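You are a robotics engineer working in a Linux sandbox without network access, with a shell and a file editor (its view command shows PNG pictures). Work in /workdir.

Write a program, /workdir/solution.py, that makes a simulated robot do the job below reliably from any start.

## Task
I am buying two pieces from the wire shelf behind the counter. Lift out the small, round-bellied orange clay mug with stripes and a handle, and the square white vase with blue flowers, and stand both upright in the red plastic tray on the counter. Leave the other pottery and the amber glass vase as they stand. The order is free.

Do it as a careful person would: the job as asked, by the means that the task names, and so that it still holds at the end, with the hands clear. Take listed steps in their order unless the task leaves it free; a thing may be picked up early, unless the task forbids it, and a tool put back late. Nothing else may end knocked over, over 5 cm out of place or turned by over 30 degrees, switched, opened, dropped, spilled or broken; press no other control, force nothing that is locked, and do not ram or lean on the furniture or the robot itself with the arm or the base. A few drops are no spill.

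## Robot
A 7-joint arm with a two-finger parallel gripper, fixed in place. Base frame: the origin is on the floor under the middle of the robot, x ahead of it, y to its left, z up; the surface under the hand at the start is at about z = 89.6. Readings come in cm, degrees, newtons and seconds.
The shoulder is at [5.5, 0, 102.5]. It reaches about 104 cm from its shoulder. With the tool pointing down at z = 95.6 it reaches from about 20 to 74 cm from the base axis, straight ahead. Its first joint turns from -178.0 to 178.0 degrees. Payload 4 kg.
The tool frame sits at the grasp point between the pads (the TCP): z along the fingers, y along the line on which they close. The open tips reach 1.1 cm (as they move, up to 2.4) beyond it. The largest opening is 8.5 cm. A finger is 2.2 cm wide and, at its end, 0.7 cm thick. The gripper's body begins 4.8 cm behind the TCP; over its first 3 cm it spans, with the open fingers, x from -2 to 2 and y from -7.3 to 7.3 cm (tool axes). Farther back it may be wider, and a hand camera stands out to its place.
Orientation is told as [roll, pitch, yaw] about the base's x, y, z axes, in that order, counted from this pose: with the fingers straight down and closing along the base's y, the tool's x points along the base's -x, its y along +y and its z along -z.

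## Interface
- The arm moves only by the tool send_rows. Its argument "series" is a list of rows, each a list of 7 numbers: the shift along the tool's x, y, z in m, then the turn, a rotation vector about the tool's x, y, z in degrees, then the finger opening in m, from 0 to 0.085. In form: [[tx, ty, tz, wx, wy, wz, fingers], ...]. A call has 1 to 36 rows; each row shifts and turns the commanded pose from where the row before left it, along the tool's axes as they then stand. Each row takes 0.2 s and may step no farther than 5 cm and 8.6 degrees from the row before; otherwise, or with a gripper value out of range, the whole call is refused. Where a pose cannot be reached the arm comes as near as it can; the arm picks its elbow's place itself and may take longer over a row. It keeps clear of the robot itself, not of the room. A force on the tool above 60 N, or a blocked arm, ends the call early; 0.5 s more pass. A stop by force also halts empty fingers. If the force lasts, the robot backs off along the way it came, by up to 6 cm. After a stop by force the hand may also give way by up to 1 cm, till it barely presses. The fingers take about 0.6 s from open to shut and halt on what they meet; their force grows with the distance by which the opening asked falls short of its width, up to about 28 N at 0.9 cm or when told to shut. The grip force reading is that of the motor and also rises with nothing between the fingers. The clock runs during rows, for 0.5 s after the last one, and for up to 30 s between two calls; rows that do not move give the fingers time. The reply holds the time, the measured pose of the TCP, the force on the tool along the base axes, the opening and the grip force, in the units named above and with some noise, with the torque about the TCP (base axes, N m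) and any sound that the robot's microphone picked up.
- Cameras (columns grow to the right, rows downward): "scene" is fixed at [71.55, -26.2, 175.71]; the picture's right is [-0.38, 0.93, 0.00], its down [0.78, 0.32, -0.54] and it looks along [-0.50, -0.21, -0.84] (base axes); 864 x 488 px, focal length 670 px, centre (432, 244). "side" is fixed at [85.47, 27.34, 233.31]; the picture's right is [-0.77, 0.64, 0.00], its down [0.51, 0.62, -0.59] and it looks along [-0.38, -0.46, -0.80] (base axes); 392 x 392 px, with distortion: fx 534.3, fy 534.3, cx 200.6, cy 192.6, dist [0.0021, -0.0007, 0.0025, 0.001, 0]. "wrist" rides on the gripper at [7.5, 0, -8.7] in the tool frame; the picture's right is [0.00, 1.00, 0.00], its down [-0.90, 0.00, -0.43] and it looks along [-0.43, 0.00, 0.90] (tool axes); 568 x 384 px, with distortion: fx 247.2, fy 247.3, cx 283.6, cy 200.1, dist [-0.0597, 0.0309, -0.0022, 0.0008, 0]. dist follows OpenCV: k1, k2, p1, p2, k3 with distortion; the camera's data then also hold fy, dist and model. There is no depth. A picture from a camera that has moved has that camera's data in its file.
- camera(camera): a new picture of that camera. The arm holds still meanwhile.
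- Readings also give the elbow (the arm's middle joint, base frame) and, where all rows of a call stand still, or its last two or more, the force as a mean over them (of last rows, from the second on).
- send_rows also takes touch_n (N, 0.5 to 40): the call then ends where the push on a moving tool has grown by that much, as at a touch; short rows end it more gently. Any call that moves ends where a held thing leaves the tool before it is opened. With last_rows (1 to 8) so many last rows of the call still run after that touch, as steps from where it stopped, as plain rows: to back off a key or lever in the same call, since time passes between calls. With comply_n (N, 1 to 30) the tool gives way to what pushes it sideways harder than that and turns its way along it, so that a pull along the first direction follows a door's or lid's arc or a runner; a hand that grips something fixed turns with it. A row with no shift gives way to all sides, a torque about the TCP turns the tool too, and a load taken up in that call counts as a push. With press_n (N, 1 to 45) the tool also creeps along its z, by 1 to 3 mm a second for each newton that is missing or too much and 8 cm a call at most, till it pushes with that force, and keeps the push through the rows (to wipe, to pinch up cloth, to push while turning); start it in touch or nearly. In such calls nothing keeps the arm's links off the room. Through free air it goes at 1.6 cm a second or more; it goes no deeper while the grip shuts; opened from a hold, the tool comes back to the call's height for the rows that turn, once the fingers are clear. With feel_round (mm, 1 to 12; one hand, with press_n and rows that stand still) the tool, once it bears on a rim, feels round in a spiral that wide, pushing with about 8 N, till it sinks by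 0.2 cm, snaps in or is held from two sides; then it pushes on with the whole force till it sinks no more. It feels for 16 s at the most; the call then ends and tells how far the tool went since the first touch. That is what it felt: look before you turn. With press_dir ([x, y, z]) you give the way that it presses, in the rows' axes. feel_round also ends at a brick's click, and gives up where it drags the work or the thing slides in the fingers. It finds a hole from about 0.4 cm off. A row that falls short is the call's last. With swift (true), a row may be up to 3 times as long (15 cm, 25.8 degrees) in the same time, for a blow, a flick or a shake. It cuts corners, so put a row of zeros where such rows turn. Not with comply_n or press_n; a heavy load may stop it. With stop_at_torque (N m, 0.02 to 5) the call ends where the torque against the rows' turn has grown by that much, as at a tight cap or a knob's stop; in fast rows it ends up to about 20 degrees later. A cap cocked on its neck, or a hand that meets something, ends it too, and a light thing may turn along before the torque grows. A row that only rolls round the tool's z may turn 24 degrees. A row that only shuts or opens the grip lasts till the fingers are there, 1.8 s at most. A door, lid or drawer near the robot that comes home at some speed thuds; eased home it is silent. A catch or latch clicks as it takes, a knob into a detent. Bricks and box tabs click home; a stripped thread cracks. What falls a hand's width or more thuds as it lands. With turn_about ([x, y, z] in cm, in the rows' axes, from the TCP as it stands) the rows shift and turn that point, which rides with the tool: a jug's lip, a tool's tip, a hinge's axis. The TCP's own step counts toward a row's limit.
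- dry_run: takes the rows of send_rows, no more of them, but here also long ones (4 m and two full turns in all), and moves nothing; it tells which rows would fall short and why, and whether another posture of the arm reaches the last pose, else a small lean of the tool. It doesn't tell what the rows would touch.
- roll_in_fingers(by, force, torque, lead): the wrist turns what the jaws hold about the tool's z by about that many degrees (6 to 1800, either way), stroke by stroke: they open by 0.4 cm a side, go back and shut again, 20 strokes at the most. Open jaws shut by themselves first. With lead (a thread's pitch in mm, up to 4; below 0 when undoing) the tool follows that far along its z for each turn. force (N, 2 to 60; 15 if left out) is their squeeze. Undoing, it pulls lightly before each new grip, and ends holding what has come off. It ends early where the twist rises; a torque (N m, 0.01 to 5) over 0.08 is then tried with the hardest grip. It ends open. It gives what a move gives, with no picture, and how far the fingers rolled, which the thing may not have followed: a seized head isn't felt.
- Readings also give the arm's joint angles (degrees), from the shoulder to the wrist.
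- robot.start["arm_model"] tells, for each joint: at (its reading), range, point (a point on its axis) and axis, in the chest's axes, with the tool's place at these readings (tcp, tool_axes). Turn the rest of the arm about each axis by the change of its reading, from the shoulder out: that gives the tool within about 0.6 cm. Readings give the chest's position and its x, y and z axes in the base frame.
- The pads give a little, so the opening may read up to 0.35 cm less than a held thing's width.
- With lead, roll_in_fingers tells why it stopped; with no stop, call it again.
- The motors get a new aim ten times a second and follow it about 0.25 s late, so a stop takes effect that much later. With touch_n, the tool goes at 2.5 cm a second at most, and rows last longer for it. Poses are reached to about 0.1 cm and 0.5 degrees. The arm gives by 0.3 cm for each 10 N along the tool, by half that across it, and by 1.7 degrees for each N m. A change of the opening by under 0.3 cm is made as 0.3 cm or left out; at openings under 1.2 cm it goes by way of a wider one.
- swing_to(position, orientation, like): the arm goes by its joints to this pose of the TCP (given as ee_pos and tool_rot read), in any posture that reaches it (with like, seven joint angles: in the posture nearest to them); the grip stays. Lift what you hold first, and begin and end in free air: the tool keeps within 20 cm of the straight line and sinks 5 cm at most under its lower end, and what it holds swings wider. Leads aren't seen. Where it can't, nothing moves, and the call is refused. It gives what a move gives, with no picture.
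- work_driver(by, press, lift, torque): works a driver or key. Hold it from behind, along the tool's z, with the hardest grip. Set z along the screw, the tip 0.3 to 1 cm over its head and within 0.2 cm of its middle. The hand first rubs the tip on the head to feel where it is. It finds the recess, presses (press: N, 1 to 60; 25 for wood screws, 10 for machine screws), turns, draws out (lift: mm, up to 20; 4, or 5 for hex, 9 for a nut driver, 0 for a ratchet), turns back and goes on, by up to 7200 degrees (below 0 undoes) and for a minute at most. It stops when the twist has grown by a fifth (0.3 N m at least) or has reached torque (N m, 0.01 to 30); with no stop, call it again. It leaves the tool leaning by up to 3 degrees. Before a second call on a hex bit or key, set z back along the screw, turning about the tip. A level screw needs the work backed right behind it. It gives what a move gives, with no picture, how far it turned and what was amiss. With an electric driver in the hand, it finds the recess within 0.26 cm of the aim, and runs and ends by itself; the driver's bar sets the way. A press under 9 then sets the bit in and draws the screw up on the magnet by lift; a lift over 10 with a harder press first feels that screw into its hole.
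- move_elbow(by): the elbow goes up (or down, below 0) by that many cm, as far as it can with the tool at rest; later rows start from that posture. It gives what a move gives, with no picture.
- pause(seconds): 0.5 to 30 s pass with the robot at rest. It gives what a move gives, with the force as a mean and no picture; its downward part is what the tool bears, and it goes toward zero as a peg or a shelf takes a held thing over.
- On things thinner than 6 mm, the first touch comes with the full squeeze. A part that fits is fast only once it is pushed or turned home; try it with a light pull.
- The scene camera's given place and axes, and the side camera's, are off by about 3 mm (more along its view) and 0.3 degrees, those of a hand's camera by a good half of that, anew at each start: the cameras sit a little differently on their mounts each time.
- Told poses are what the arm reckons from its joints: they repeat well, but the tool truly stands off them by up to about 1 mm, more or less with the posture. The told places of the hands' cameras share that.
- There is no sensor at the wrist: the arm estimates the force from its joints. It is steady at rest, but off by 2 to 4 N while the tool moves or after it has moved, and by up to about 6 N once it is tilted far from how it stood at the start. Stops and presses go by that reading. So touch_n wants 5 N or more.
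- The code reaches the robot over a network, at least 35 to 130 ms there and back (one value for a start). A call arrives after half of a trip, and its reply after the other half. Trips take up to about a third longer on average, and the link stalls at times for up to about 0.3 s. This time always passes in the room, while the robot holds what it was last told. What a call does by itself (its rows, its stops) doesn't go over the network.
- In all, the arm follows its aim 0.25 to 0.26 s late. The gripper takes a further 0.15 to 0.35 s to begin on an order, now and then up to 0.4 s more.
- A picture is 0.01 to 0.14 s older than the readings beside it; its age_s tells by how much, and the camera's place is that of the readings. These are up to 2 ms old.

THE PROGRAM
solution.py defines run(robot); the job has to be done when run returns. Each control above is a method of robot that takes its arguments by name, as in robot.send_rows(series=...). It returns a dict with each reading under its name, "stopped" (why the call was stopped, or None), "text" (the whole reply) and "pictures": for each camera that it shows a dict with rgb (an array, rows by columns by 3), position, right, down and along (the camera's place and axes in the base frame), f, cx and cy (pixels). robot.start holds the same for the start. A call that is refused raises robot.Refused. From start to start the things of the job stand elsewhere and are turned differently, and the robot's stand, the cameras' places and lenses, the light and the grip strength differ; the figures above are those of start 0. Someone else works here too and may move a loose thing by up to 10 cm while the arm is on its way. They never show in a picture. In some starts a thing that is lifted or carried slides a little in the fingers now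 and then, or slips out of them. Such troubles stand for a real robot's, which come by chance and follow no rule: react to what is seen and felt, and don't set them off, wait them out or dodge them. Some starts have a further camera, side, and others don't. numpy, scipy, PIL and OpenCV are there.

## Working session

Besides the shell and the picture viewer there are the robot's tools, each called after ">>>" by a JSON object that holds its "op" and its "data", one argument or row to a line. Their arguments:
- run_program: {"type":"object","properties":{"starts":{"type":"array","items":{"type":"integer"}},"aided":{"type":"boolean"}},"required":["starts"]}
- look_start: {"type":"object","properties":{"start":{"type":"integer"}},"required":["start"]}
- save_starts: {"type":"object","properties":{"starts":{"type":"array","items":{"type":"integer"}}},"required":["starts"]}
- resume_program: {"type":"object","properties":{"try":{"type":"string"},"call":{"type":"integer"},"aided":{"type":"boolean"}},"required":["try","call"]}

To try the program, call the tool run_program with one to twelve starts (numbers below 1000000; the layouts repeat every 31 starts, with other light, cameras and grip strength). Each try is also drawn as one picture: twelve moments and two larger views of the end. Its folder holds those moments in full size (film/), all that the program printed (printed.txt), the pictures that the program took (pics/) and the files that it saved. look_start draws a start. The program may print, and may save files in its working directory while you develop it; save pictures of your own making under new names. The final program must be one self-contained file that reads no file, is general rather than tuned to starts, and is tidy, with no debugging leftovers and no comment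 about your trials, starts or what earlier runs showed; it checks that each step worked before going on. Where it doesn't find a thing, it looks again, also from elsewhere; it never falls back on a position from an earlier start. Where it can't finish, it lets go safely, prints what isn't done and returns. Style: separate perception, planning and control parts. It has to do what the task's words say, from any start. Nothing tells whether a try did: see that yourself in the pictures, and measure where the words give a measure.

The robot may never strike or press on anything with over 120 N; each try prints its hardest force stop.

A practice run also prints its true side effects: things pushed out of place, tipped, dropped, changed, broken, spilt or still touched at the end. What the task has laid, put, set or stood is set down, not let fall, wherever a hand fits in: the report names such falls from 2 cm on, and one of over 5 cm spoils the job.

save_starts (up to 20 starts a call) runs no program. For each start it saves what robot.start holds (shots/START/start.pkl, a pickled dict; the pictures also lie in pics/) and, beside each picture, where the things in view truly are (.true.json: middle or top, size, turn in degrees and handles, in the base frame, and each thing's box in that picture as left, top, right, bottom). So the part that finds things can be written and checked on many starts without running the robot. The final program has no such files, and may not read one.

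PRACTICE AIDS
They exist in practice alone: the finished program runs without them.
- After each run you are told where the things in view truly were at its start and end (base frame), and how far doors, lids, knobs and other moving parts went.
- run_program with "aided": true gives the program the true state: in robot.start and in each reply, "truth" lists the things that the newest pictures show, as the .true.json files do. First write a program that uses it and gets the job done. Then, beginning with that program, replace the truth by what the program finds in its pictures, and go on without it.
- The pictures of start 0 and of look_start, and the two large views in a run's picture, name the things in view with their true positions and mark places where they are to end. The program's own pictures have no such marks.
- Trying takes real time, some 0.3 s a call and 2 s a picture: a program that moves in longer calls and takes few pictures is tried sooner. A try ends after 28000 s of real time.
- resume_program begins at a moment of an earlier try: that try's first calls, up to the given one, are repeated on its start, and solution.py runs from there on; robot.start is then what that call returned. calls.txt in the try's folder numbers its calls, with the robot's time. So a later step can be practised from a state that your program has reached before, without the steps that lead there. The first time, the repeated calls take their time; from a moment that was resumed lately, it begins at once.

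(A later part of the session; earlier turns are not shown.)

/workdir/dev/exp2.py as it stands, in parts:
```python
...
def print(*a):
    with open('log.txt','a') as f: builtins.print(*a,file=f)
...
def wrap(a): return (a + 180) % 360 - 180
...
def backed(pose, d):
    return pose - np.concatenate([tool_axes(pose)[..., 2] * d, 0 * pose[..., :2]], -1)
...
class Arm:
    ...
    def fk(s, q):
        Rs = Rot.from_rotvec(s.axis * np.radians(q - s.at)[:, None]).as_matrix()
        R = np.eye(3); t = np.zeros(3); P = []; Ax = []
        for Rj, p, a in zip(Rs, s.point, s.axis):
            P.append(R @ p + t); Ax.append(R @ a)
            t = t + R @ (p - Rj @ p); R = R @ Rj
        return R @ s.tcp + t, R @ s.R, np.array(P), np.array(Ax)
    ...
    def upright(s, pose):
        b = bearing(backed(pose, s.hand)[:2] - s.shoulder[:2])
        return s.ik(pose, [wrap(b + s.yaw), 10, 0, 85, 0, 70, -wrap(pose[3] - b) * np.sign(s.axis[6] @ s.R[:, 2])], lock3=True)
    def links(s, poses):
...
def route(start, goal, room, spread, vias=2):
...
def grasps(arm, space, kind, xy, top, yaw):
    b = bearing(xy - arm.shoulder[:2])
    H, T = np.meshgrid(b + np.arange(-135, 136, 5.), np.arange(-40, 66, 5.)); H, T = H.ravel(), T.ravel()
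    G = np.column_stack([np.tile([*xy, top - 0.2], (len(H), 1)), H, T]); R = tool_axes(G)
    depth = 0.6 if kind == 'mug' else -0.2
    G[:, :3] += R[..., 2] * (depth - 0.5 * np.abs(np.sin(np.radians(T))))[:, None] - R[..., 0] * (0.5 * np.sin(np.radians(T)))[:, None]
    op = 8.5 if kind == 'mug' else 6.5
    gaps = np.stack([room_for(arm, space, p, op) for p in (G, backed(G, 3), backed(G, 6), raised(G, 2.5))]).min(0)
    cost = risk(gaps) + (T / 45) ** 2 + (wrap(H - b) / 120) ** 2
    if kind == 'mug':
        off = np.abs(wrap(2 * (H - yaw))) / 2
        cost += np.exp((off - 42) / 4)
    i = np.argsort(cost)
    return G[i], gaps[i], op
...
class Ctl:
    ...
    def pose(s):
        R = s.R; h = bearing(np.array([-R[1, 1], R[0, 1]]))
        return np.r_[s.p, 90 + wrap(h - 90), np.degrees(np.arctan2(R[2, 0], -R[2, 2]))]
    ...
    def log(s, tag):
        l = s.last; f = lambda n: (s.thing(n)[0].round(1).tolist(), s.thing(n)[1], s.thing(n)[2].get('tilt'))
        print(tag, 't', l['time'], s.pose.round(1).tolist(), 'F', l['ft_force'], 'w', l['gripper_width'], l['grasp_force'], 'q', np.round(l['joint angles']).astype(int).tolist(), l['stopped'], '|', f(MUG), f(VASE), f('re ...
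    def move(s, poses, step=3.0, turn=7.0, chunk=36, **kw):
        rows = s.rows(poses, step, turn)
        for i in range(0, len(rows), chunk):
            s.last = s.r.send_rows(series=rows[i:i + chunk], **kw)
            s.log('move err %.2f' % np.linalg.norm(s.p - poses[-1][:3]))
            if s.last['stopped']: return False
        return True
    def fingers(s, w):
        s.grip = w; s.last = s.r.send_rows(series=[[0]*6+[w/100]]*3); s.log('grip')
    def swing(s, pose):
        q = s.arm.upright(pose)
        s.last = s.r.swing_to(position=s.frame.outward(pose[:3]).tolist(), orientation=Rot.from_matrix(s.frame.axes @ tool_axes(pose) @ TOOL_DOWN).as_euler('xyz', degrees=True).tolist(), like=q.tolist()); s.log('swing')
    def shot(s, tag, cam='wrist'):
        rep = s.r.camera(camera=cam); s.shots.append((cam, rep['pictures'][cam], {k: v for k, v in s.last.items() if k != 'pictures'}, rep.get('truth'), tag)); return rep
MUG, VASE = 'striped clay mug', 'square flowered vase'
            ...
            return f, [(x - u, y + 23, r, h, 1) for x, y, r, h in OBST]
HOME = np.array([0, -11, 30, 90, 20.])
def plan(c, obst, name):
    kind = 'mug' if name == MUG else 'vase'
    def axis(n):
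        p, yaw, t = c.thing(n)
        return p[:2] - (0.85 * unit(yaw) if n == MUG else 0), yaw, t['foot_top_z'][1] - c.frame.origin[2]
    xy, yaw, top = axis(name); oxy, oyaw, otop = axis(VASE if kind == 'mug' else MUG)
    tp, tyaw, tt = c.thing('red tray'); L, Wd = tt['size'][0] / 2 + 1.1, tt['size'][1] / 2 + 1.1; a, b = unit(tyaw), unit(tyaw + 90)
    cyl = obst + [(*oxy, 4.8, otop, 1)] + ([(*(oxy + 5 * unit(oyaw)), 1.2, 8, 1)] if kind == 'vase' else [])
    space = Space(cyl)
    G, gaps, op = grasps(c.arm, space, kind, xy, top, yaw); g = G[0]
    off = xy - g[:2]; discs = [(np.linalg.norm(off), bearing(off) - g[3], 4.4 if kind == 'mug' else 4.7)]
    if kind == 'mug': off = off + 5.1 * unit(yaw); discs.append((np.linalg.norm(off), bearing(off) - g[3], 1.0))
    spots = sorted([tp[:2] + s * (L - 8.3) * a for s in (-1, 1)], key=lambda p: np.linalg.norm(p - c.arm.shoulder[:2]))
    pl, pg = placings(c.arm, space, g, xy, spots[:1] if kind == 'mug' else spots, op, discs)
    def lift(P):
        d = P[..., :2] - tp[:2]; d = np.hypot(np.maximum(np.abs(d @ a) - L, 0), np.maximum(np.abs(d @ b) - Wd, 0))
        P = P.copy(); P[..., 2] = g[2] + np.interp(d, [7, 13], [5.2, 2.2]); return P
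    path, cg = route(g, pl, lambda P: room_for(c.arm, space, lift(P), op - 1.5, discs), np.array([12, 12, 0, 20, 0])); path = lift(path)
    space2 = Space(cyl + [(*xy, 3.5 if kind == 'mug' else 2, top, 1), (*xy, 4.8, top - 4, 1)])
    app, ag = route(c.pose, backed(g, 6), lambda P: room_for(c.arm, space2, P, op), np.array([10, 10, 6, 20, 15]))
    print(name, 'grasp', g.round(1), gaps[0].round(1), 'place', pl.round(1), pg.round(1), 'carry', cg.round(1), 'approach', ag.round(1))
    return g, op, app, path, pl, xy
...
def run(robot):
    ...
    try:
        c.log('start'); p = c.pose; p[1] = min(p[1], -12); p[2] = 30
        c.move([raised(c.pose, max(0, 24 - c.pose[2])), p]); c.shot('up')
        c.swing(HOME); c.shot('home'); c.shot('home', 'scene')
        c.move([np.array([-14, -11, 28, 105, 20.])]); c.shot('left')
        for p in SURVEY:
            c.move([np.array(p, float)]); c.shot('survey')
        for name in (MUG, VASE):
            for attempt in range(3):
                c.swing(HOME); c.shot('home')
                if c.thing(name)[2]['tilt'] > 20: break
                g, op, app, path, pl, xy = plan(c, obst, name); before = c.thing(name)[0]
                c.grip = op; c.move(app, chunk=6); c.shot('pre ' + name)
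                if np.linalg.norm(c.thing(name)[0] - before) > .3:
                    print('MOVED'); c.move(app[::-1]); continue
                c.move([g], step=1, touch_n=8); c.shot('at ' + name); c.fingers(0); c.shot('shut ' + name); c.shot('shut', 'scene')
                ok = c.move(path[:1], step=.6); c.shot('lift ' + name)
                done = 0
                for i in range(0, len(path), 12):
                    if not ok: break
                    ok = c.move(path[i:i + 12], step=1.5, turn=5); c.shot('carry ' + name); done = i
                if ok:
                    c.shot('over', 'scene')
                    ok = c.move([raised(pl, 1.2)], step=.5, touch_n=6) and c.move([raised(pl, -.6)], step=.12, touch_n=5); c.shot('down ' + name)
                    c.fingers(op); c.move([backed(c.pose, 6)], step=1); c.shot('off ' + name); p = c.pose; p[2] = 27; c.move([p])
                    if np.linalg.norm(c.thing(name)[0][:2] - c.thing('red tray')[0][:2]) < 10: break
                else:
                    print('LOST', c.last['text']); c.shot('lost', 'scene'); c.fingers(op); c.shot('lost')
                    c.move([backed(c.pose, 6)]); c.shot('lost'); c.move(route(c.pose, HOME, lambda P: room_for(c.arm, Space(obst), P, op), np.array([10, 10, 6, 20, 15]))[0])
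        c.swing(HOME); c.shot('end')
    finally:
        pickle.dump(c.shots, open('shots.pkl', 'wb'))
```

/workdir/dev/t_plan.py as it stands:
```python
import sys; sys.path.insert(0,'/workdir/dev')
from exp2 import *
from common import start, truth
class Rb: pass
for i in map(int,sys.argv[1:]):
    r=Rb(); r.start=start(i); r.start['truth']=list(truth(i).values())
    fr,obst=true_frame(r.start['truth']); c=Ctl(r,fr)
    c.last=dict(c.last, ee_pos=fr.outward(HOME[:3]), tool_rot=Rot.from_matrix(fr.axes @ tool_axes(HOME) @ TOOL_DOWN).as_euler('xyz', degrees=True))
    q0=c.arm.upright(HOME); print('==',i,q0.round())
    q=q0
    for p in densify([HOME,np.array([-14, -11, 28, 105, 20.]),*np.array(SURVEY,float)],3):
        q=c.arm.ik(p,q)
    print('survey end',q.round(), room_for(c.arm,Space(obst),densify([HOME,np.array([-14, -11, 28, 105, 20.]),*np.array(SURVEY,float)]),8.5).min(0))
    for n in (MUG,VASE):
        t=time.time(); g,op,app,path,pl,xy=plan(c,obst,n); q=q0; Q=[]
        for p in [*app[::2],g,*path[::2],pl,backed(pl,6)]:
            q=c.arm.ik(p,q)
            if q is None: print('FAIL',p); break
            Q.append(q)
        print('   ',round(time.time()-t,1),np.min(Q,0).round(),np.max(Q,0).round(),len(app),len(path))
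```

```bash
cd /workdir; grep -c -E "MOVED|LOST" runs/005*/log.txt | tr '\n' ' '; for f in runs/004_start{0,2}/printed.txt runs/005*/log.txt; do grep -h -B2 -E "MOVED|LOST" $f | sed -E 's/q \[[^]]*\]//; s/move err [0-9.]+//; s/, /,/g' | cut -c1-330 | sed "s|^|${f:14:2} |"; done
```

```text
runs/005_start10/log.txt:1 runs/005_start11/log.txt:0 runs/005_start12/log.txt:2 runs/005_start13/log.txt:0 runs/005_start14/log.txt:2 runs/005_start15/log.txt:2 runs/005_start16/log.txt:2 runs/005_start19/log.txt:0 runs/005_start3/log.txt:1 runs/005_start7/log.txt:0 runs/005_start8/log.txt:0 runs/005_start9/log.txt:0 0/  t 27.9 [-29.0,4.6,15.8,168.0,45.8] F [-0.3,-1.0,3.4] w 8.52 0.0  None | ([-48.0,8.1,4.3],-185.0,0) ([-27.5,31.3,8.3],-344.0,0) ([-19.6,-7.2,0.5],1.0,None) []
0/  t 29.6 [-42.4,8.9,11.2,195.5,55.2] F [-1.6,-0.8,4.0] w 8.52 0.1  None | ([-44.0,11.4,4.3],-186.0,0) ([-27.5,31.3,8.3],-344.0,0) ([-19.6,-7.2,0.5],1.0,None) []
0/ MOVED
2/  t 25.6 [-7.7,0.3,18.5,93.9,15.9] F [1.0,0.0,-0.5] w 8.52 0.0  None | ([-12.5,6.3,4.2],-90.0,0) ([-0.0,33.5,8.4],11.0,0) ([19.3,-13.7,0.4],112.0,None) []
2/  t 27.6 [-12.3,6.0,13.6,99.0,9.8] F [1.3,-0.8,0.6] w 8.52 0.0  None | ([-5.6,8.8,4.2],-91.0,0) ([-0.0,33.5,8.4],11.0,0) ([19.3,-13.7,0.4],112.0,None) []
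2/ MOVED
10  t 27.3 [-23.7,8.5,14.8,132.7,18.2] F [-0.1,-2.3,-2.0] w 8.53 0.0  None | ([-24.0,10.1,4.2],-9.0,0) ([-16.8,31.0,8.6],16.0,0) ([-12.5,-21.4,0.4],175.0,None) []
10  t 28.5 [-31.1,10.4,13.5,144.5,4.7] F [0.9,-1.4,0.5] w 8.53 0.0  None | ([-24.0,10.1,4.2],-9.0,0) ([-16.8,31.0,8.6],16.0,0) ([-12.5,-21.4,0.4],175.0,None) []
10 MOVED
12  t 32.7 [-23.4,9.4,14.8,126.9,20.4] F [-1.6,0.7,-0.6] w 8.51 0.1  None | ([-25.8,10.0,4.2],-9.0,0) ([-17.1,31.1,8.6],16.0,0) ([-2.5,-13.5,0.4],30.0,None) []
12  t 34.1 [-30.7,10.2,13.5,142.9,9.8] F [-1.0,0.2,0.0] w 8.51 0.0  None | ([-23.7,9.7,4.2],-10.0,0) ([-17.1,31.1,8.6],16.0,0) ([-2.5,-13.5,0.4],30.0,None) []
12 MOVED
12 --
12  t 88.7 [-16.6,30.6,19.2,142.0,49.9] F [-0.8,-1.1,-2.9] w 3.61 43.7  None | ([-8.3,-17.4,4.6],2.0,0) ([-17.2,31.0,10.7],16.0,0) ([-2.5,-13.5,0.4],30.0,None) []
12  t 90.7 [-15.4,26.2,19.7,146.2,50.2] F [-1.5,0.4,0.9] w 0.0 35.3  stopped in row 5: the held thing left the tool; the commanded pose is now the measured one | ([-8.3,-17.4,4.6],2.0,0) ([-12.5,28.5,8.6],-62.0,0) ([-2.5,-13.5,0.4],30.0,None) []
12 LOST time: 90.7
14  t 36.5 [-22.2,8.1,10.1,16.2,-30.1] F [-0.5,-0.5,-0.2] w 7.51 42.6  None | ([-21.7,8.0,4.4],-4.0,1) ([-11.1,31.2,8.7],16.0,0) ([-2.8,-12.4,0.4],73.0,None) []
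14  t 38.0 [-16.5,5.8,11.3,19.4,-29.8] F [0.4,0.5,1.5] w 2.41 0.2  stopped in row 5: the held thing left the tool; the commanded pose is now the measured one | ([-17.5,6.1,4.2],-4.0,0) ([-11.1,31.2,8.7],16.0,0) ([-2.8,-12.4,0.4],73.0,None) []
14 LOST time: 38.0
14 --
14 grip t 91.2 [-10.4,30.8,17.4,148.4,50.0] F [-0.9,-0.2,2.3] w 3.66 43.4  None | ([-3.9,-18.5,4.6],5.0,0) ([-11.1,31.2,8.7],16.0,0) ([-2.8,-12.4,0.4],73.0,None) []
14  t 93.2 [-10.7,30.8,20.1,148.4,50.3] F [-0.9,-0.5,1.5] w 0.0 34.8  stopped in row 4: the held thing left the tool; the commanded pose is now the measured one | ([-3.9,-18.5,4.6],5.0,0) ([-11.0,31.0,8.8],17.0,2) ([-2.8,-12.4,0.4],73.0,None) []
14 LOST time: 93.2
15  t 38.5 [-27.0,8.7,9.9,42.7,-5.0] F [-3.3,0.9,-1.7] w 7.63 26.0  None | ([-27.2,8.0,6.5],-103.0,0) ([-16.1,31.0,8.4],16.0,0) ([0.4,-14.9,0.4],-40.0,None) []
15  t 41.1 [-18.0,6.2,10.3,49.6,-4.6] F [-1.3,-0.5,-0.8] w 0.59 25.8  stopped in row 7: the held thing left the tool; the commanded pose is now the measured one | ([-16.6,3.6,5.0],-96.0,17) ([-16.1,31.0,8.4],16.0,0) ([0.4,-14.9,0.4],-40.0,None) []
15 LOST time: 41.1
15 --
15  t 62.0 [-17.7,5.2,10.1,100.1,10.2] F [-0.2,-0.8,-5.0] w 7.56 25.7  None | ([-17.9,4.3,6.6],-102.0,0) ([-16.1,31.0,8.4],16.0,0) ([0.4,-14.9,0.4],-40.0,None) []
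15  t 63.6 [-13.7,1.2,12.8,109.8,9.9] F [-2.6,-1.3,-0.3] w 2.73 0.6  stopped in row 5: the held thing left the tool; the commanded pose is now the measured one | ([-16.8,2.2,4.3],-98.0,2) ([-16.1,31.0,8.4],16.0,0) ([0.4,-14.9,0.4],-40.0,None) []
15 LOST time: 63.6
16  t 30.3 [-23.3,10.0,15.8,101.1,21.4] F [0.0,-0.7,-0.5] w 8.52 0.0  None | ([-29.3,8.1,4.2],-82.0,0) ([-13.9,31.2,8.5],16.0,0) ([2.1,-9.7,0.4],-3.0,None) []
16  t 31.7 [-29.3,8.5,13.9,119.5,4.9] F [-1.1,-0.2,0.6] w 8.52 0.1  None | ([-27.7,9.8,4.3],-82.0,1) ([-13.9,31.2,8.5],16.0,0) ([2.1,-9.7,0.4],-3.0,None) []
16 MOVED
16 --
16  t 48.5 [-22.8,16.1,10.1,110.6,39.9] F [-2.5,0.6,-2.6] w 7.64 39.9  None | ([-22.7,15.3,6.5],-81.0,1) ([-13.9,31.2,8.5],16.0,0) ([2.1,-9.7,0.4],-3.0,None) []
16  t 50.9 [-18.4,10.5,10.6,121.2,40.3] F [-1.0,0.2,-0.7] w 0.0 31.9  stopped in row 6: the held thing left the tool; the commanded pose is now the measured one | ([-20.6,14.0,4.2],-59.0,0) ([-13.9,31.2,8.5],16.0,0) ([2.1,-9.7,0.4],-3.0,None) []
16 LOST time: 50.9
3/  t 28.0 [-22.4,7.4,13.6,34.1,-2.2] F [0.5,-1.1,-0.6] w 8.5 0.0  None | ([-24.2,9.1,4.2],0.0,0) ([-6.3,7.5,8.2],123.0,0) ([6.4,-19.7,0.4],216.0,None) []
3/  t 28.8 [-24.7,9.3,13.6,29.2,-5.0] F [0.3,-1.0,-0.7] w 8.5 0.1  None | ([-23.8,9.0,4.2],0.0,0) ([-6.3,7.5,8.2],123.0,0) ([6.4,-19.7,0.4],216.0,None) []
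3/ MOVED
```

```bash
cd /workdir; grep -h -A14 LOST runs/005_start12/log.txt | cut -c1-150 | tail -6; python3 - <<'E'
t=open('dev/exp2.py').read()
t=t.replace("[5.2, 2.2]","[5.2, 5.2]").replace("c.fingers(0);","c.fingers(7.0 if name == MUG else 2.8);")
t=t.replace("c.grip = op; c.move(app, chunk=6); c.shot('pre ' + name)","c.grip = op; c.move(app, chunk=6); c.shot('pre ' + name); c.move([backed(g,4)]); c.shot('pre2 ' + name)")
t=t.replace("for attempt in range(3)","for attempt in range(5)")
open('dev/exp2.py','w').write(t)
E
cp dev/exp2.py solution.py
cat > dev/ev.sh <<'E'
for f in runs/$1*/log.txt; do grep -h -B2 -E "$2" $f | grep -v -E '^(--|LOST)' | sed -E 's/q \[[^]]*\]//; s/move err [0-9.]+//; s/, /,/g; s/: the held thing left.*one//; s/F \[[^]]*\]//' | cut -c1-230 | sed "s|^|${f:14:3} |"; done
E
```

```text
joints allow a turn about the tool's z of: [250.0, -130.0]
chest position: [0.02, -0.01, 102.47]
chest axes: [[1.0, 0.0, 0.0], [0.0, 1.0, 0.0], [0.0, 0.0, 1.0]]
stopped in row 5: the held thing left the tool; the commanded pose is now the measured one
grip t 92.9 [-15.4, 26.2, 19.6, 146.3, 50.2] F [-1.6, 0.5, 1.4] w 6.54 0.1 q [36, 47, -12, 49, -38, 61, 71] None | ([-8.3, -17.4, 4.6], 2.0, 0) ([-12.
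move err 0.09 t 94.3 [-11.6, 23.6, 23.5, 146.2, 50.5] F [-2.3, 0.2, 1.0] w 6.54 0.0 q [31, 43, -12, 50, -39, 66, 71] None | ([-8.3, -17.4, 4.6], 2.0, 
```

>>> {"op": "run_program", "data": {
  "starts": [12,14,15,16,43,45,46,47,32,35],
  "aided": true
}}

```text
start 12: the program ran to its end; ended at 109 s after 86 calls; force stops 0; side effects: square vase tipped; square vase was dropped, not set down; square flowered vase was let fall 7 cm into its place; picture: runs/006_start12/film.png
truly, at the start (base frame, cm): striped clay mug middle [27.5, 63.4, 93.5], turned -55.0 degrees; red tray top [29.6, 26.3, 89.7], turned -16.0 degrees; square flowered vase middle [51.5, 67.7, 97.9], turned -30.0 degrees; plastic serving tray middle [29.6, 26.3, 91.1], turned -16.0 degrees; sugar bowl lid middle [54.4, 53.1, 98.8], turned -46.0 degrees; sugar bowl middle [54.4, 53.1, 93.5], turned -46.0 degrees; stacked dinner plate middle [64.3, 34.6, 148.5], turned -46.0 degrees; stacked dinner plate middle [64.3, 34.6, 149.2], turned -46.0 degrees; stacked dinner plate middle [64.3, 34.6, 149.8], turned -46.0 degrees; stacked dinner plate middle [64.3, 34.6, 150.5], turned -46.0 degrees
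truly, at the end (base frame, cm): striped clay mug middle [23.4, 28.0, 93.9], turned -12.0 degrees; red tray top [29.6, 26.3, 89.7], turned -16.0 degrees; square flowered vase middle [56.0, 77.9, 92.5], turned -22.0 degrees; plastic serving tray middle [29.6, 26.3, 91.1], turned -16.0 degrees; sugar bowl lid middle [54.4, 53.1, 98.8], turned -46.0 degrees; amber glass vase middle [13.3, 55.5, 98.3], turned -46.0 degrees; stacked dinner plate middle [64.3, 34.6, 148.5], turned -46.0 degrees; sugar bowl middle [54.4, 53.1, 93.5], turned -46.0 degrees; stacked dinner plate middle [64.3, 34.6, 149.2], turned -46.0 degrees; stacked dinner plate middle [64.3, 34.6, 149.8], turned -46.0 degrees; stacked dinner plate middle [64.3, 34.6, 150.5], turned -46.0 degrees

start 14: the program ran to its end; ended at 117 s after 107 calls; force stops 0; side effects: none; picture: runs/006_start14/film.png
truly, at the start (base frame, cm): striped clay mug middle [16.1, 60.9, 94.7], turned -38.0 degrees; red tray top [24.6, 26.5, 90.9], turned 33.0 degrees; square flowered vase middle [46.2, 65.2, 99.2], turned -24.0 degrees; amber glass vase middle [9.5, 48.9, 99.7], turned -40.0 degrees; plastic serving tray middle [24.6, 26.5, 92.2], turned 33.0 degrees
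truly, at the end (base frame, cm): striped clay mug middle [19.9, 22.9, 95.1], turned -37.0 degrees; red tray top [24.6, 26.3, 90.9], turned 33.0 degrees; square flowered vase middle [30.2, 29.7, 99.6], turned -20.0 degrees; plastic serving tray middle [24.6, 26.3, 92.2], turned 33.0 degrees; amber glass vase middle [9.5, 48.9, 99.7], turned -40.0 degrees; sugar bowl lid middle [50.7, 50.9, 100.2], turned -40.0 degrees; sugar bowl middle [50.7, 50.9, 94.9], turned -40.0 degrees

start 15: the program ran to its end; ended at 100 s after 89 calls; force stops 0; side effects: none; picture: runs/006_start15/film.png
truly, at the start (base frame, cm): striped clay mug middle [14.1, 61.3, 93.6], turned -133.0 degrees; red tray top [25.4, 20.2, 89.8], turned -83.0 degrees; square flowered vase middle [44.6, 65.0, 97.8], turned -27.0 degrees; amber glass vase middle [7.0, 50.7, 98.3], turned -43.0 degrees; plastic serving tray middle [25.4, 20.2, 91.1], turned -83.0 degrees; sugar bowl lid middle [48.3, 50.6, 98.9], turned -43.0 degrees; sugar bowl middle [48.3, 50.6, 93.7], turned -43.0 degrees; tureen lid middle [32.2, 74.4, 106.5], turned 3.0 degrees; flowered tureen middle [32.3, 74.3, 96.8], turned 2.0 degrees; small apple canister lid middle [22.8, 55.6, 74.9], turned -43.0 degrees
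truly, at the end (base frame, cm): striped clay mug middle [25.7, 13.7, 94.0], turned -133.0 degrees; red tray top [25.4, 20.2, 89.8], turned -83.0 degrees; square flowered vase middle [24.7, 26.2, 98.2], turned -16.0 degrees; plastic serving tray middle [25.4, 20.2, 91.1], turned -83.0 degrees; sugar bowl lid middle [48.3, 50.6, 98.9], turned -43.0 degrees; amber glass vase middle [7.0, 50.7, 98.3], turned -43.0 degrees; sugar bowl middle [48.3, 50.6, 93.7], turned -43.0 degrees

start 16: the program ran to its end; ended at 105 s after 87 calls; force stops 0; side effects: none; picture: runs/006_start16/film.png
truly, at the start (base frame, cm): striped clay mug middle [19.7, 57.6, 93.4], turned -125.0 degrees; red tray top [30.5, 23.2, 89.6], turned -46.0 degrees; square flowered vase middle [46.7, 64.0, 97.7], turned -27.0 degrees; plastic serving tray middle [30.5, 23.2, 90.9], turned -46.0 degrees; stacked side plate middle [74.9, 13.5, 91.7], turned -43.0 degrees; stacked side plate middle [74.9, 13.5, 91.0], turned -43.0 degrees; stacked side plate middle [74.9, 13.5, 90.3], turned -43.0 degrees; sugar bowl lid middle [50.2, 49.5, 99.2], turned -43.0 degrees; sugar bowl middle [50.2, 49.5, 93.7], turned -43.0 degrees
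truly, at the end (base frame, cm): striped clay mug middle [25.7, 26.9, 93.8], turned -123.0 degrees; red tray top [30.5, 23.2, 89.6], turned -46.0 degrees; square flowered vase middle [35.0, 18.8, 98.1], turned -24.0 degrees; plastic serving tray middle [30.5, 23.2, 90.9], turned -46.0 degrees; amber glass vase middle [8.9, 50.3, 98.2], turned -43.0 degrees; sugar bowl lid middle [50.2, 49.5, 99.2], turned -43.0 degrees; sugar bowl middle [50.2, 49.5, 93.7], turned -43.0 degrees; stacked dinner plate middle [60.8, 31.5, 148.4], turned -43.0 degrees; stacked dinner plate middle [60.8, 31.5, 149.1], turned -43.0 degrees

start 43: the program crashed; ended at 0 s after 0 calls; force stops 0; side effects: none; picture: runs/006_start43/film.png
truly, at the start (base frame, cm): striped clay mug middle [27.5, 63.4, 93.5], turned -55.0 degrees; red tray top [29.6, 26.3, 89.7], turned -16.0 degrees; square flowered vase middle [51.5, 67.7, 97.9], turned -30.0 degrees; plastic serving tray middle [29.6, 26.3, 91.1], turned -16.0 degrees
truly, at the end (base frame, cm): striped clay mug middle [27.5, 63.4, 93.5], turned -55.0 degrees; red tray top [29.6, 26.3, 89.7], turned -16.0 degrees; square flowered vase middle [51.5, 67.7, 97.9], turned -30.0 degrees; plastic serving tray middle [29.6, 26.3, 91.1], turned -16.0 degrees
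Traceback (most recent call last):
  File "solution.py", line 213, in run
    frame, obst = true_frame(robot.start['truth']); c = Ctl(robot, frame)
    ^^^^^^^^^^^
TypeError: cannot unpack non-iterable NoneType object

start 45: the program ran to its end; ended at 105 s after 85 calls; force stops 0; side effects: none; picture: runs/006_start45/film.png
truly, at the start (base frame, cm): striped clay mug middle [16.1, 60.9, 94.7], turned -38.0 degrees; red tray top [24.6, 26.5, 90.9], turned 33.0 degrees; square flowered vase middle [46.2, 65.2, 99.2], turned -24.0 degrees; plastic serving tray middle [24.6, 26.5, 92.2], turned 33.0 degrees; sugar bowl lid middle [50.7, 50.9, 100.2], turned -40.0 degrees; sugar bowl middle [50.7, 50.9, 94.9], turned -40.0 degrees; amber glass vase middle [9.5, 48.9, 99.7], turned -40.0 degrees; stacked dinner plate middle [62.5, 33.6, 149.7], turned -40.0 degrees; stacked dinner plate middle [62.5, 33.6, 150.4], turned -40.0 degrees
truly, at the end (base frame, cm): striped clay mug middle [19.9, 22.6, 95.1], turned -34.0 degrees; red tray top [24.6, 26.5, 90.9], turned 33.0 degrees; square flowered vase middle [29.9, 29.8, 99.6], turned -21.0 degrees; plastic serving tray middle [24.6, 26.5, 92.2], turned 33.0 degrees; amber glass vase middle [9.5, 48.9, 99.7], turned -40.0 degrees; sugar bowl lid middle [50.7, 50.9, 100.2], turned -40.0 degrees; sugar bowl middle [50.7, 50.9, 94.9], turned -40.0 degrees

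start 46: the program ran to its end; ended at 102 s after 89 calls; force stops 0; side effects: none; picture: runs/006_start46/film.png
truly, at the start (base frame, cm): striped clay mug middle [14.1, 61.3, 93.6], turned -133.0 degrees; red tray top [25.4, 20.2, 89.8], turned -83.0 degrees; square flowered vase middle [44.6, 65.0, 97.8], turned -27.0 degrees; amber glass vase middle [7.0, 50.7, 98.3], turned -43.0 degrees; plastic serving tray middle [25.4, 20.2, 91.1], turned -83.0 degrees; sugar bowl lid middle [48.3, 50.6, 98.9], turned -43.0 degrees; tureen lid middle [32.2, 74.4, 106.5], turned 3.0 degrees
truly, at the end (base frame, cm): striped clay mug middle [25.6, 13.6, 94.0], turned -130.0 degrees; red tray top [25.4, 20.2, 89.8], turned -83.0 degrees; square flowered vase middle [24.6, 26.2, 98.2], turned -17.0 degrees; plastic serving tray middle [25.4, 20.2, 91.1], turned -83.0 degrees; sugar bowl lid middle [48.3, 50.6, 98.9], turned -43.0 degrees; amber glass vase middle [7.0, 50.7, 98.3], turned -43.0 degrees; sugar bowl middle [48.3, 50.6, 93.7], turned -43.0 degrees; stacked dinner plate middle [59.1, 32.7, 148.6], turned -43.0 degrees; stacked dinner plate middle [59.1, 32.7, 149.3], turned -43.0 degrees; stacked dinner plate middle [59.1, 32.7, 150.0], turned -43.0 degrees

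start 47: the program ran to its end; ended at 148 s after 127 calls; force stops 0; side effects: none; picture: runs/006_start47/film.png
truly, at the start (base frame, cm): striped clay mug middle [19.7, 57.6, 93.4], turned -125.0 degrees; red tray top [30.5, 23.2, 89.6], turned -46.0 degrees; square flowered vase middle [46.7, 64.0, 97.7], turned -27.0 degrees; plastic serving tray middle [30.5, 23.2, 90.9], turned -46.0 degrees; stacked dinner plate middle [60.8, 31.5, 148.4], turned -43.0 degrees; stacked dinner plate middle [60.8, 31.5, 149.1], turned -43.0 degrees; stacked dinner plate middle [60.8, 31.5, 149.8], turned -43.0 degrees; stacked dinner plate middle [60.8, 31.5, 150.4], turned -43.0 degrees
truly, at the end (base frame, cm): striped clay mug middle [25.8, 27.0, 93.8], turned -128.0 degrees; red tray top [30.5, 23.2, 89.6], turned -46.0 degrees; square flowered vase middle [34.8, 18.7, 98.1], turned -7.0 degrees; plastic serving tray middle [30.5, 23.2, 90.9], turned -46.0 degrees; amber glass vase middle [8.9, 50.3, 98.2], turned -43.0 degrees; sugar bowl lid middle [50.2, 49.5, 99.2], turned -43.0 degrees; sugar bowl middle [50.2, 49.5, 93.7], turned -43.0 degrees; stacked dinner plate middle [60.8, 31.5, 148.4], turned -43.0 degrees; stacked dinner plate middle [60.8, 31.5, 149.1], turned -43.0 degrees

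start 32: the program ran to its end; ended at 107 s after 87 calls; force stops 0; side effects: none; picture: runs/006_start32/film.png
truly, at the start (base frame, cm): striped clay mug middle [21.8, 56.5, 94.4], turned 127.0 degrees; red tray top [21.0, 17.7, 90.6], turned 162.0 degrees; square flowered vase middle [45.3, 67.0, 98.6], turned -24.0 degrees; plastic serving tray middle [21.0, 17.7, 91.9], turned 162.0 degrees; amber glass vase middle [8.5, 50.8, 99.0], turned -40.0 degrees; sugar bowl lid middle [49.8, 52.8, 99.6], turned -40.0 degrees; sugar bowl middle [49.8, 52.8, 94.4], turned -40.0 degrees
truly, at the end (base frame, cm): striped clay mug middle [14.2, 20.1, 94.8], turned 146.0 degrees; red tray top [21.0, 17.7, 90.6], turned 162.0 degrees; square flowered vase middle [27.1, 15.7, 99.0], turned -23.0 degrees; plastic serving tray middle [21.0, 17.7, 91.9], turned 162.0 degrees; amber glass vase middle [8.5, 50.8, 99.0], turned -40.0 degrees; sugar bowl lid middle [49.8, 52.8, 99.6], turned -40.0 degrees; sugar bowl middle [49.8, 52.8, 94.4], turned -40.0 degrees; stacked dinner plate middle [61.5, 35.5, 149.4], turned -40.0 degrees

start 35: the program ran to its end; ended at 145 s after 128 calls; force stops 0; side effects: none; picture: runs/006_start35/film.png
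truly, at the start (base frame, cm): striped clay mug middle [34.4, 46.8, 94.1], turned 49.0 degrees; red tray top [40.0, 13.2, 90.3], turned 131.0 degrees; square flowered vase middle [52.7, 62.5, 98.2], turned -32.0 degrees; amber glass vase middle [14.0, 51.7, 98.7], turned -48.0 degrees; plastic serving tray middle [40.0, 13.2, 91.6], turned 131.0 degrees; sugar bowl lid middle [55.0, 47.7, 99.7], turned -48.0 degrees; sugar bowl middle [55.0, 47.7, 94.3], turned -48.0 degrees
truly, at the end (base frame, cm): striped clay mug middle [36.5, 18.7, 94.5], turned 51.0 degrees; red tray top [40.0, 13.2, 90.3], turned 131.0 degrees; square flowered vase middle [44.2, 8.4, 98.6], turned -26.0 degrees; plastic serving tray middle [40.0, 13.2, 91.6], turned 131.0 degrees; sugar bowl lid middle [55.0, 47.7, 99.7], turned -48.0 degrees; amber glass vase middle [14.0, 51.7, 98.7], turned -48.0 degrees; sugar bowl middle [55.0, 47.7, 94.3], turned -48.0 degrees; stacked dinner plate middle [64.2, 28.9, 149.2], turned -48.0 degrees; stacked dinner plate middle [64.2, 28.9, 149.9], turned -48.0 degrees
```

```bash
cd /workdir; bash dev/ev.sh 006 "LOST|MOVED"
```

```text
12/  t 32.6 [-30.6,10.3,13.5,142.6,9.7]  w 8.51 0.0  None | ([-35.7,13.0,4.2],-9.0,0) ([-17.1,31.1,8.6],16.0,0) ([-2.5,-13.5,0.4],30.0,None) []
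12/  t 33.6 [-30.9,10.5,11.7,143.2,10.0]  w 8.51 0.0  None | ([-35.7,13.0,4.2],-9.0,0) ([-17.1,31.1,8.6],16.0,0) ([-2.5,-13.5,0.4],30.0,None) []
12/ MOVED
12/ grip t 94.4 [-16.5,30.6,17.0,142.0,49.9]  w 3.61 34.4  None | ([-8.1,-16.7,4.6],34.0,0) ([-17.1,31.1,8.6],16.0,0) ([-2.5,-13.5,0.4],30.0,None) []
12/  t 97.0 [-16.6,30.6,22.4,142.1,49.9]  w 2.74 0.1  stopped in row 9) []
14/  t 35.5 [-32.2,8.5,13.0,21.3,-29.6]  w 7.58 25.9  None | ([-31.3,8.7,9.4],2.0,1) ([-11.1,31.2,8.7],16.0,0) ([-2.8,-12.4,0.4],73.0,None) []
14/  t 37.4 [-22.4,8.3,12.9,16.7,-30.3]  w 6.92 0.0  stopped in row 7) []
35/  t 76.0 [-10.9,10.1,21.8,140.8,44.7]  w 3.28 23.8  None | ([6.5,-10.2,4.6],99.0,0) ([-11.0,10.5,11.6],21.0,2) ([12.9,-11.2,0.4],179.0,None) []
35/  t 77.3 [-8.3,9.4,21.7,140.2,45.3]  w 2.6 0.1  stopped in row 3) []
35/ grip t 96.1 [-11.0,10.7,16.6,95.6,30.3]  w 3.48 37.6  None | ([6.5,-10.2,4.6],99.0,0) ([-11.0,11.2,8.3],13.0,0) ([12.9,-11.2,0.4],179.0,None) []
35/  t 98.6 [-10.9,10.7,21.9,96.0,29.7]  w 2.81 0.0  stopped in row 9) []
47/  t 79.7 [-9.2,10.6,22.0,141.7,45.3]  w 3.59 36.6  None | ([-3.9,-9.9,4.6],-85.0,0) ([-9.7,11.0,11.7],7.0,0) ([2.1,-9.4,0.4],-3.0,None) []
47/  t 80.8 [-6.0,8.6,22.3,141.1,44.9]  w 2.79 0.0  stopped in row 3) []
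47/ grip t 101.2 [-8.9,10.2,17.1,94.5,29.6]  w 3.53 30.3  None | ([-3.9,-9.9,4.6],-85.0,0) ([-8.9,10.7,8.5],15.0,0) ([2.1,-9.4,0.4],-3.0,None) []
47/  t 103.3 [-8.8,10.3,20.9,94.7,30.1]  w 2.79 0.0  stopped in row 7) []
```

```bash
cd /workdir; cat > dev/held.py <<'E'
import re,sys,glob
for f in sorted(glob.glob(f'/workdir/runs/{sys.argv[1]}*/log.txt')):
    out=[];held=None
    for l in open(f):
        m=re.search(r' t ([\d.]+) (\[.*?\]) F (\[.*?\]) w ([-\d.]+) ([-\d.]+) q \[.*?\] (.*) \| (\(.*?\)) (\(.*?\)) \(',l)
        if not m: continue
        t,p,F,w,g,st,mug,vase=m.groups(); p=eval(p);w=float(w);g=float(g)
        if l.startswith('grip'):
            if held: o=eval(mug if held=='M' else vase); out.append(f'-> d({o[0][0]-p[0]:.1f},{o[0][1]-p[1]:.1f}) tilt {o[2]}\n')
            held=None
            if g>10: held='M' if w>7.2 else 'V'; o=eval(mug if held=='M' else vase); dz=p[2]-o[0][2]; t0=float(t); z0=o[0][2]; out.append(f'  {held} tilt{p[4]:.0f} w{w} f{g:.0f}:'); last=0
        elif held:
            o=eval(mug if held=='M' else vase); s=p[2]-o[0][2]-dz
            if abs(s-last)>.25 or 'left' in st: out.append(f'[t{float(t)-t0:.1f} lift{p[2]-dz-z0:.1f} slid{s:.1f} w{w} f{g:.0f} tl{o[2]}{" LOST" if "left" in st else ""}]'); last=s
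    s=' '.join(out); s='\n'.join(x for x in s.split('\n') if '[' in x or len(sys.argv)>2)
    if s: print(f.split('/')[-2]); print(s)
E
python3 dev/held.py 005; python3 dev/held.py 006
```

```text
005_start12
  M tilt15 w7.52 f43: [t11.2 lift1.7 slid0.3 w7.49 f42 tl3] -> d(0.5,-0.4) tilt 0
   V tilt50 w3.61 f43: [t3.9 lift2.6 slid2.6 w0.0 f35 tl0 LOST] -> d(2.9,2.3) tilt 0
005_start14
  M tilt-30 w7.58 f44: [t2.0 lift2.1 slid2.0 w7.55 f43 tl0] [t5.5 lift3.5 slid3.5 w2.41 f0 tl0 LOST] -> d(-1.0,0.3) tilt 0
   M tilt15 w7.58 f44: [t5.9 lift5.0 slid0.4 w7.47 f39 tl3] -> d(0.7,-0.2) tilt 0
   V tilt50 w3.66 f43: [t2.0 lift2.7 slid2.6 w0.0 f35 tl2 LOST] -> d(-0.6,0.2) tilt 0
005_start15
  M tilt-5 w7.63 f26: [t6.4 lift2.8 slid2.0 w0.59 f26 tl17 LOST] -> d(0.1,-1.8) tilt 0
   M tilt10 w7.56 f25: [t3.4 lift5.1 slid5.0 w2.73 f1 tl2 LOST] -> d(-2.8,0.0) tilt 12
   M tilt10 w7.56 f26: [t8.3 lift5.1 slid0.4 w7.46 f24 tl13] -> d(0.6,0.1) tilt 6
005_start16
  M tilt40 w7.64 f40: [t4.0 lift2.7 slid2.8 w0.0 f32 tl0 LOST] -> d(-2.2,3.5) tilt 0
005_start9
  M tilt10 w7.49 f24: [t3.6 lift2.2 slid0.3 w7.49 f24 tl1] [t13.1 lift1.6 slid0.6 w7.45 f24 tl5] -> d(0.4,-0.7) tilt 1
006_start12
   V tilt50 w3.61 f34: [t2.6 lift5.4 slid9.3 w2.74 f0 tl76 LOST] -> d(-4.7,10.8) tilt 87
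006_start14
  M tilt-30 w7.58 f25: [t4.3 lift5.2 slid4.8 w6.92 f0 tl16 LOST] -> d(-2.3,0.4) tilt 2
   M tilt-10 w7.58 f26: [t2.5 lift5.2 slid1.7 w7.62 f28 tl0] -> d(0.5,0.3) tilt 0
006_start16
   V tilt45 w3.6 f39: [t7.2 lift5.3 slid0.3 w3.56 f39 tl0] -> d(-0.4,0.5) tilt 0
006_start35
   V tilt45 w3.48 f39: [t2.7 lift5.1 slid1.8 w3.51 f37 tl0] [t8.6 lift5.2 slid5.2 w2.6 f0 tl0 LOST] -> d(-2.6,1.8) tilt 0
   V tilt30 w3.48 f38: [t2.5 lift5.3 slid5.3 w2.81 f0 tl0 LOST] -> d(0.1,0.5) tilt 0
006_start47
   V tilt45 w3.59 f38: [t2.8 lift5.2 slid1.9 w3.59 f37 tl1] [t8.6 lift5.4 slid5.1 w2.79 f0 tl5 LOST] -> d(-2.9,2.1) tilt 0
   V tilt30 w3.53 f30: [t2.1 lift3.8 slid3.8 w2.79 f0 tl0 LOST] -> d(0.2,0.4) tilt 0
```

View /workdir/runs/006_start12/film.png

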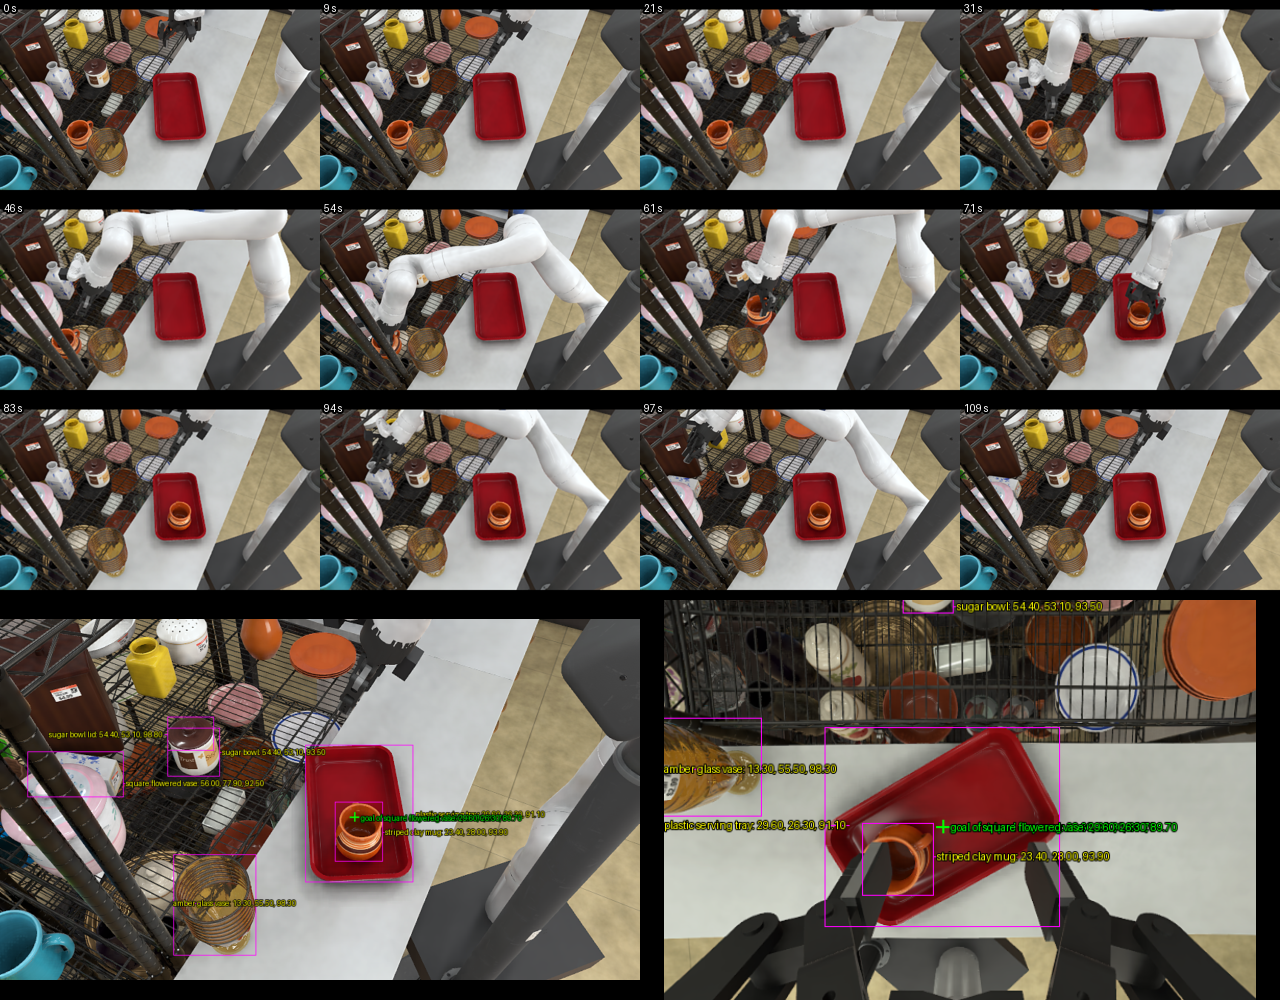

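```bash
cd /workdir; python3 - <<'E'
t=open('dev/exp2.py').read()
t=t.replace("np.arange(-40, 66, 5.))","np.arange(-40, 66, 5.) if kind == 'mug' else [90.])")
t=t.replace("    op = 8.5 if kind == 'mug' else 6.5\n","    op = 8.5 if kind == 'mug' else 6.0\n    if kind == 'vase': G[:, :3] = np.r_[xy, top * (1 - 1.55 / 16.8)] - 0.6 * R[..., 2]\n")
t=t.replace("    app, ag = route(c.pose,","    app, ag = route(HOME if kind == 'mug' else LEVEL,")
t=t.replace("HOME = np.array([0, -11, 30, 90, 20.])","HOME = np.array([0, -11, 30, 90, 20.]); LEVEL = np.array([0, 6, 27, 110, 80.])")
t=t.replace("c.grip = op; c.move(app, chunk=6)","name == VASE and c.swing(LEVEL); c.grip = op; c.move(app, chunk=6)")
t=t.replace("[wrap(b + s.yaw), 10, 0, 85, 0, 70,","[wrap(b + s.yaw), 10, 0, 85, -np.clip(wrap(pose[3] - b) * pose[4] / 20, -80, 80) * (pose[4] > 60), 70,")
t=t.replace("c.shot('lost'); c.move(route(c.pose, HOME,","c.shot('lost'); c.move(route(c.pose, HOME if name == MUG else LEVEL,")
t=t.replace("c.fingers(7.0 if name == MUG else 2.8)","c.fingers(6.6 if name == MUG else 2.2)")
open('dev/exp2.py','w').write(t)
t=open('dev/t_plan.py').read()
t=t.replace("q=q0; Q=[]","q=q0 if n==MUG else c.arm.upright(LEVEL); Q=[]; print(q.round())").replace("for n in (MUG,VASE)","for n in (VASE,)").replace("    print('survey end'","    0 and print('survey end'").replace("len(app),len(path))","Q[-1].round(), min(c.arm.fk(q)[2][3,2] for q in Q).round())")
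open('dev/t_plan.py','w').write(t)
E
python3 dev/t_plan.py 0 1 2 3 4 5 7 12 13 14 16 19 | cut -c1-230
```

```text
(no output)
```

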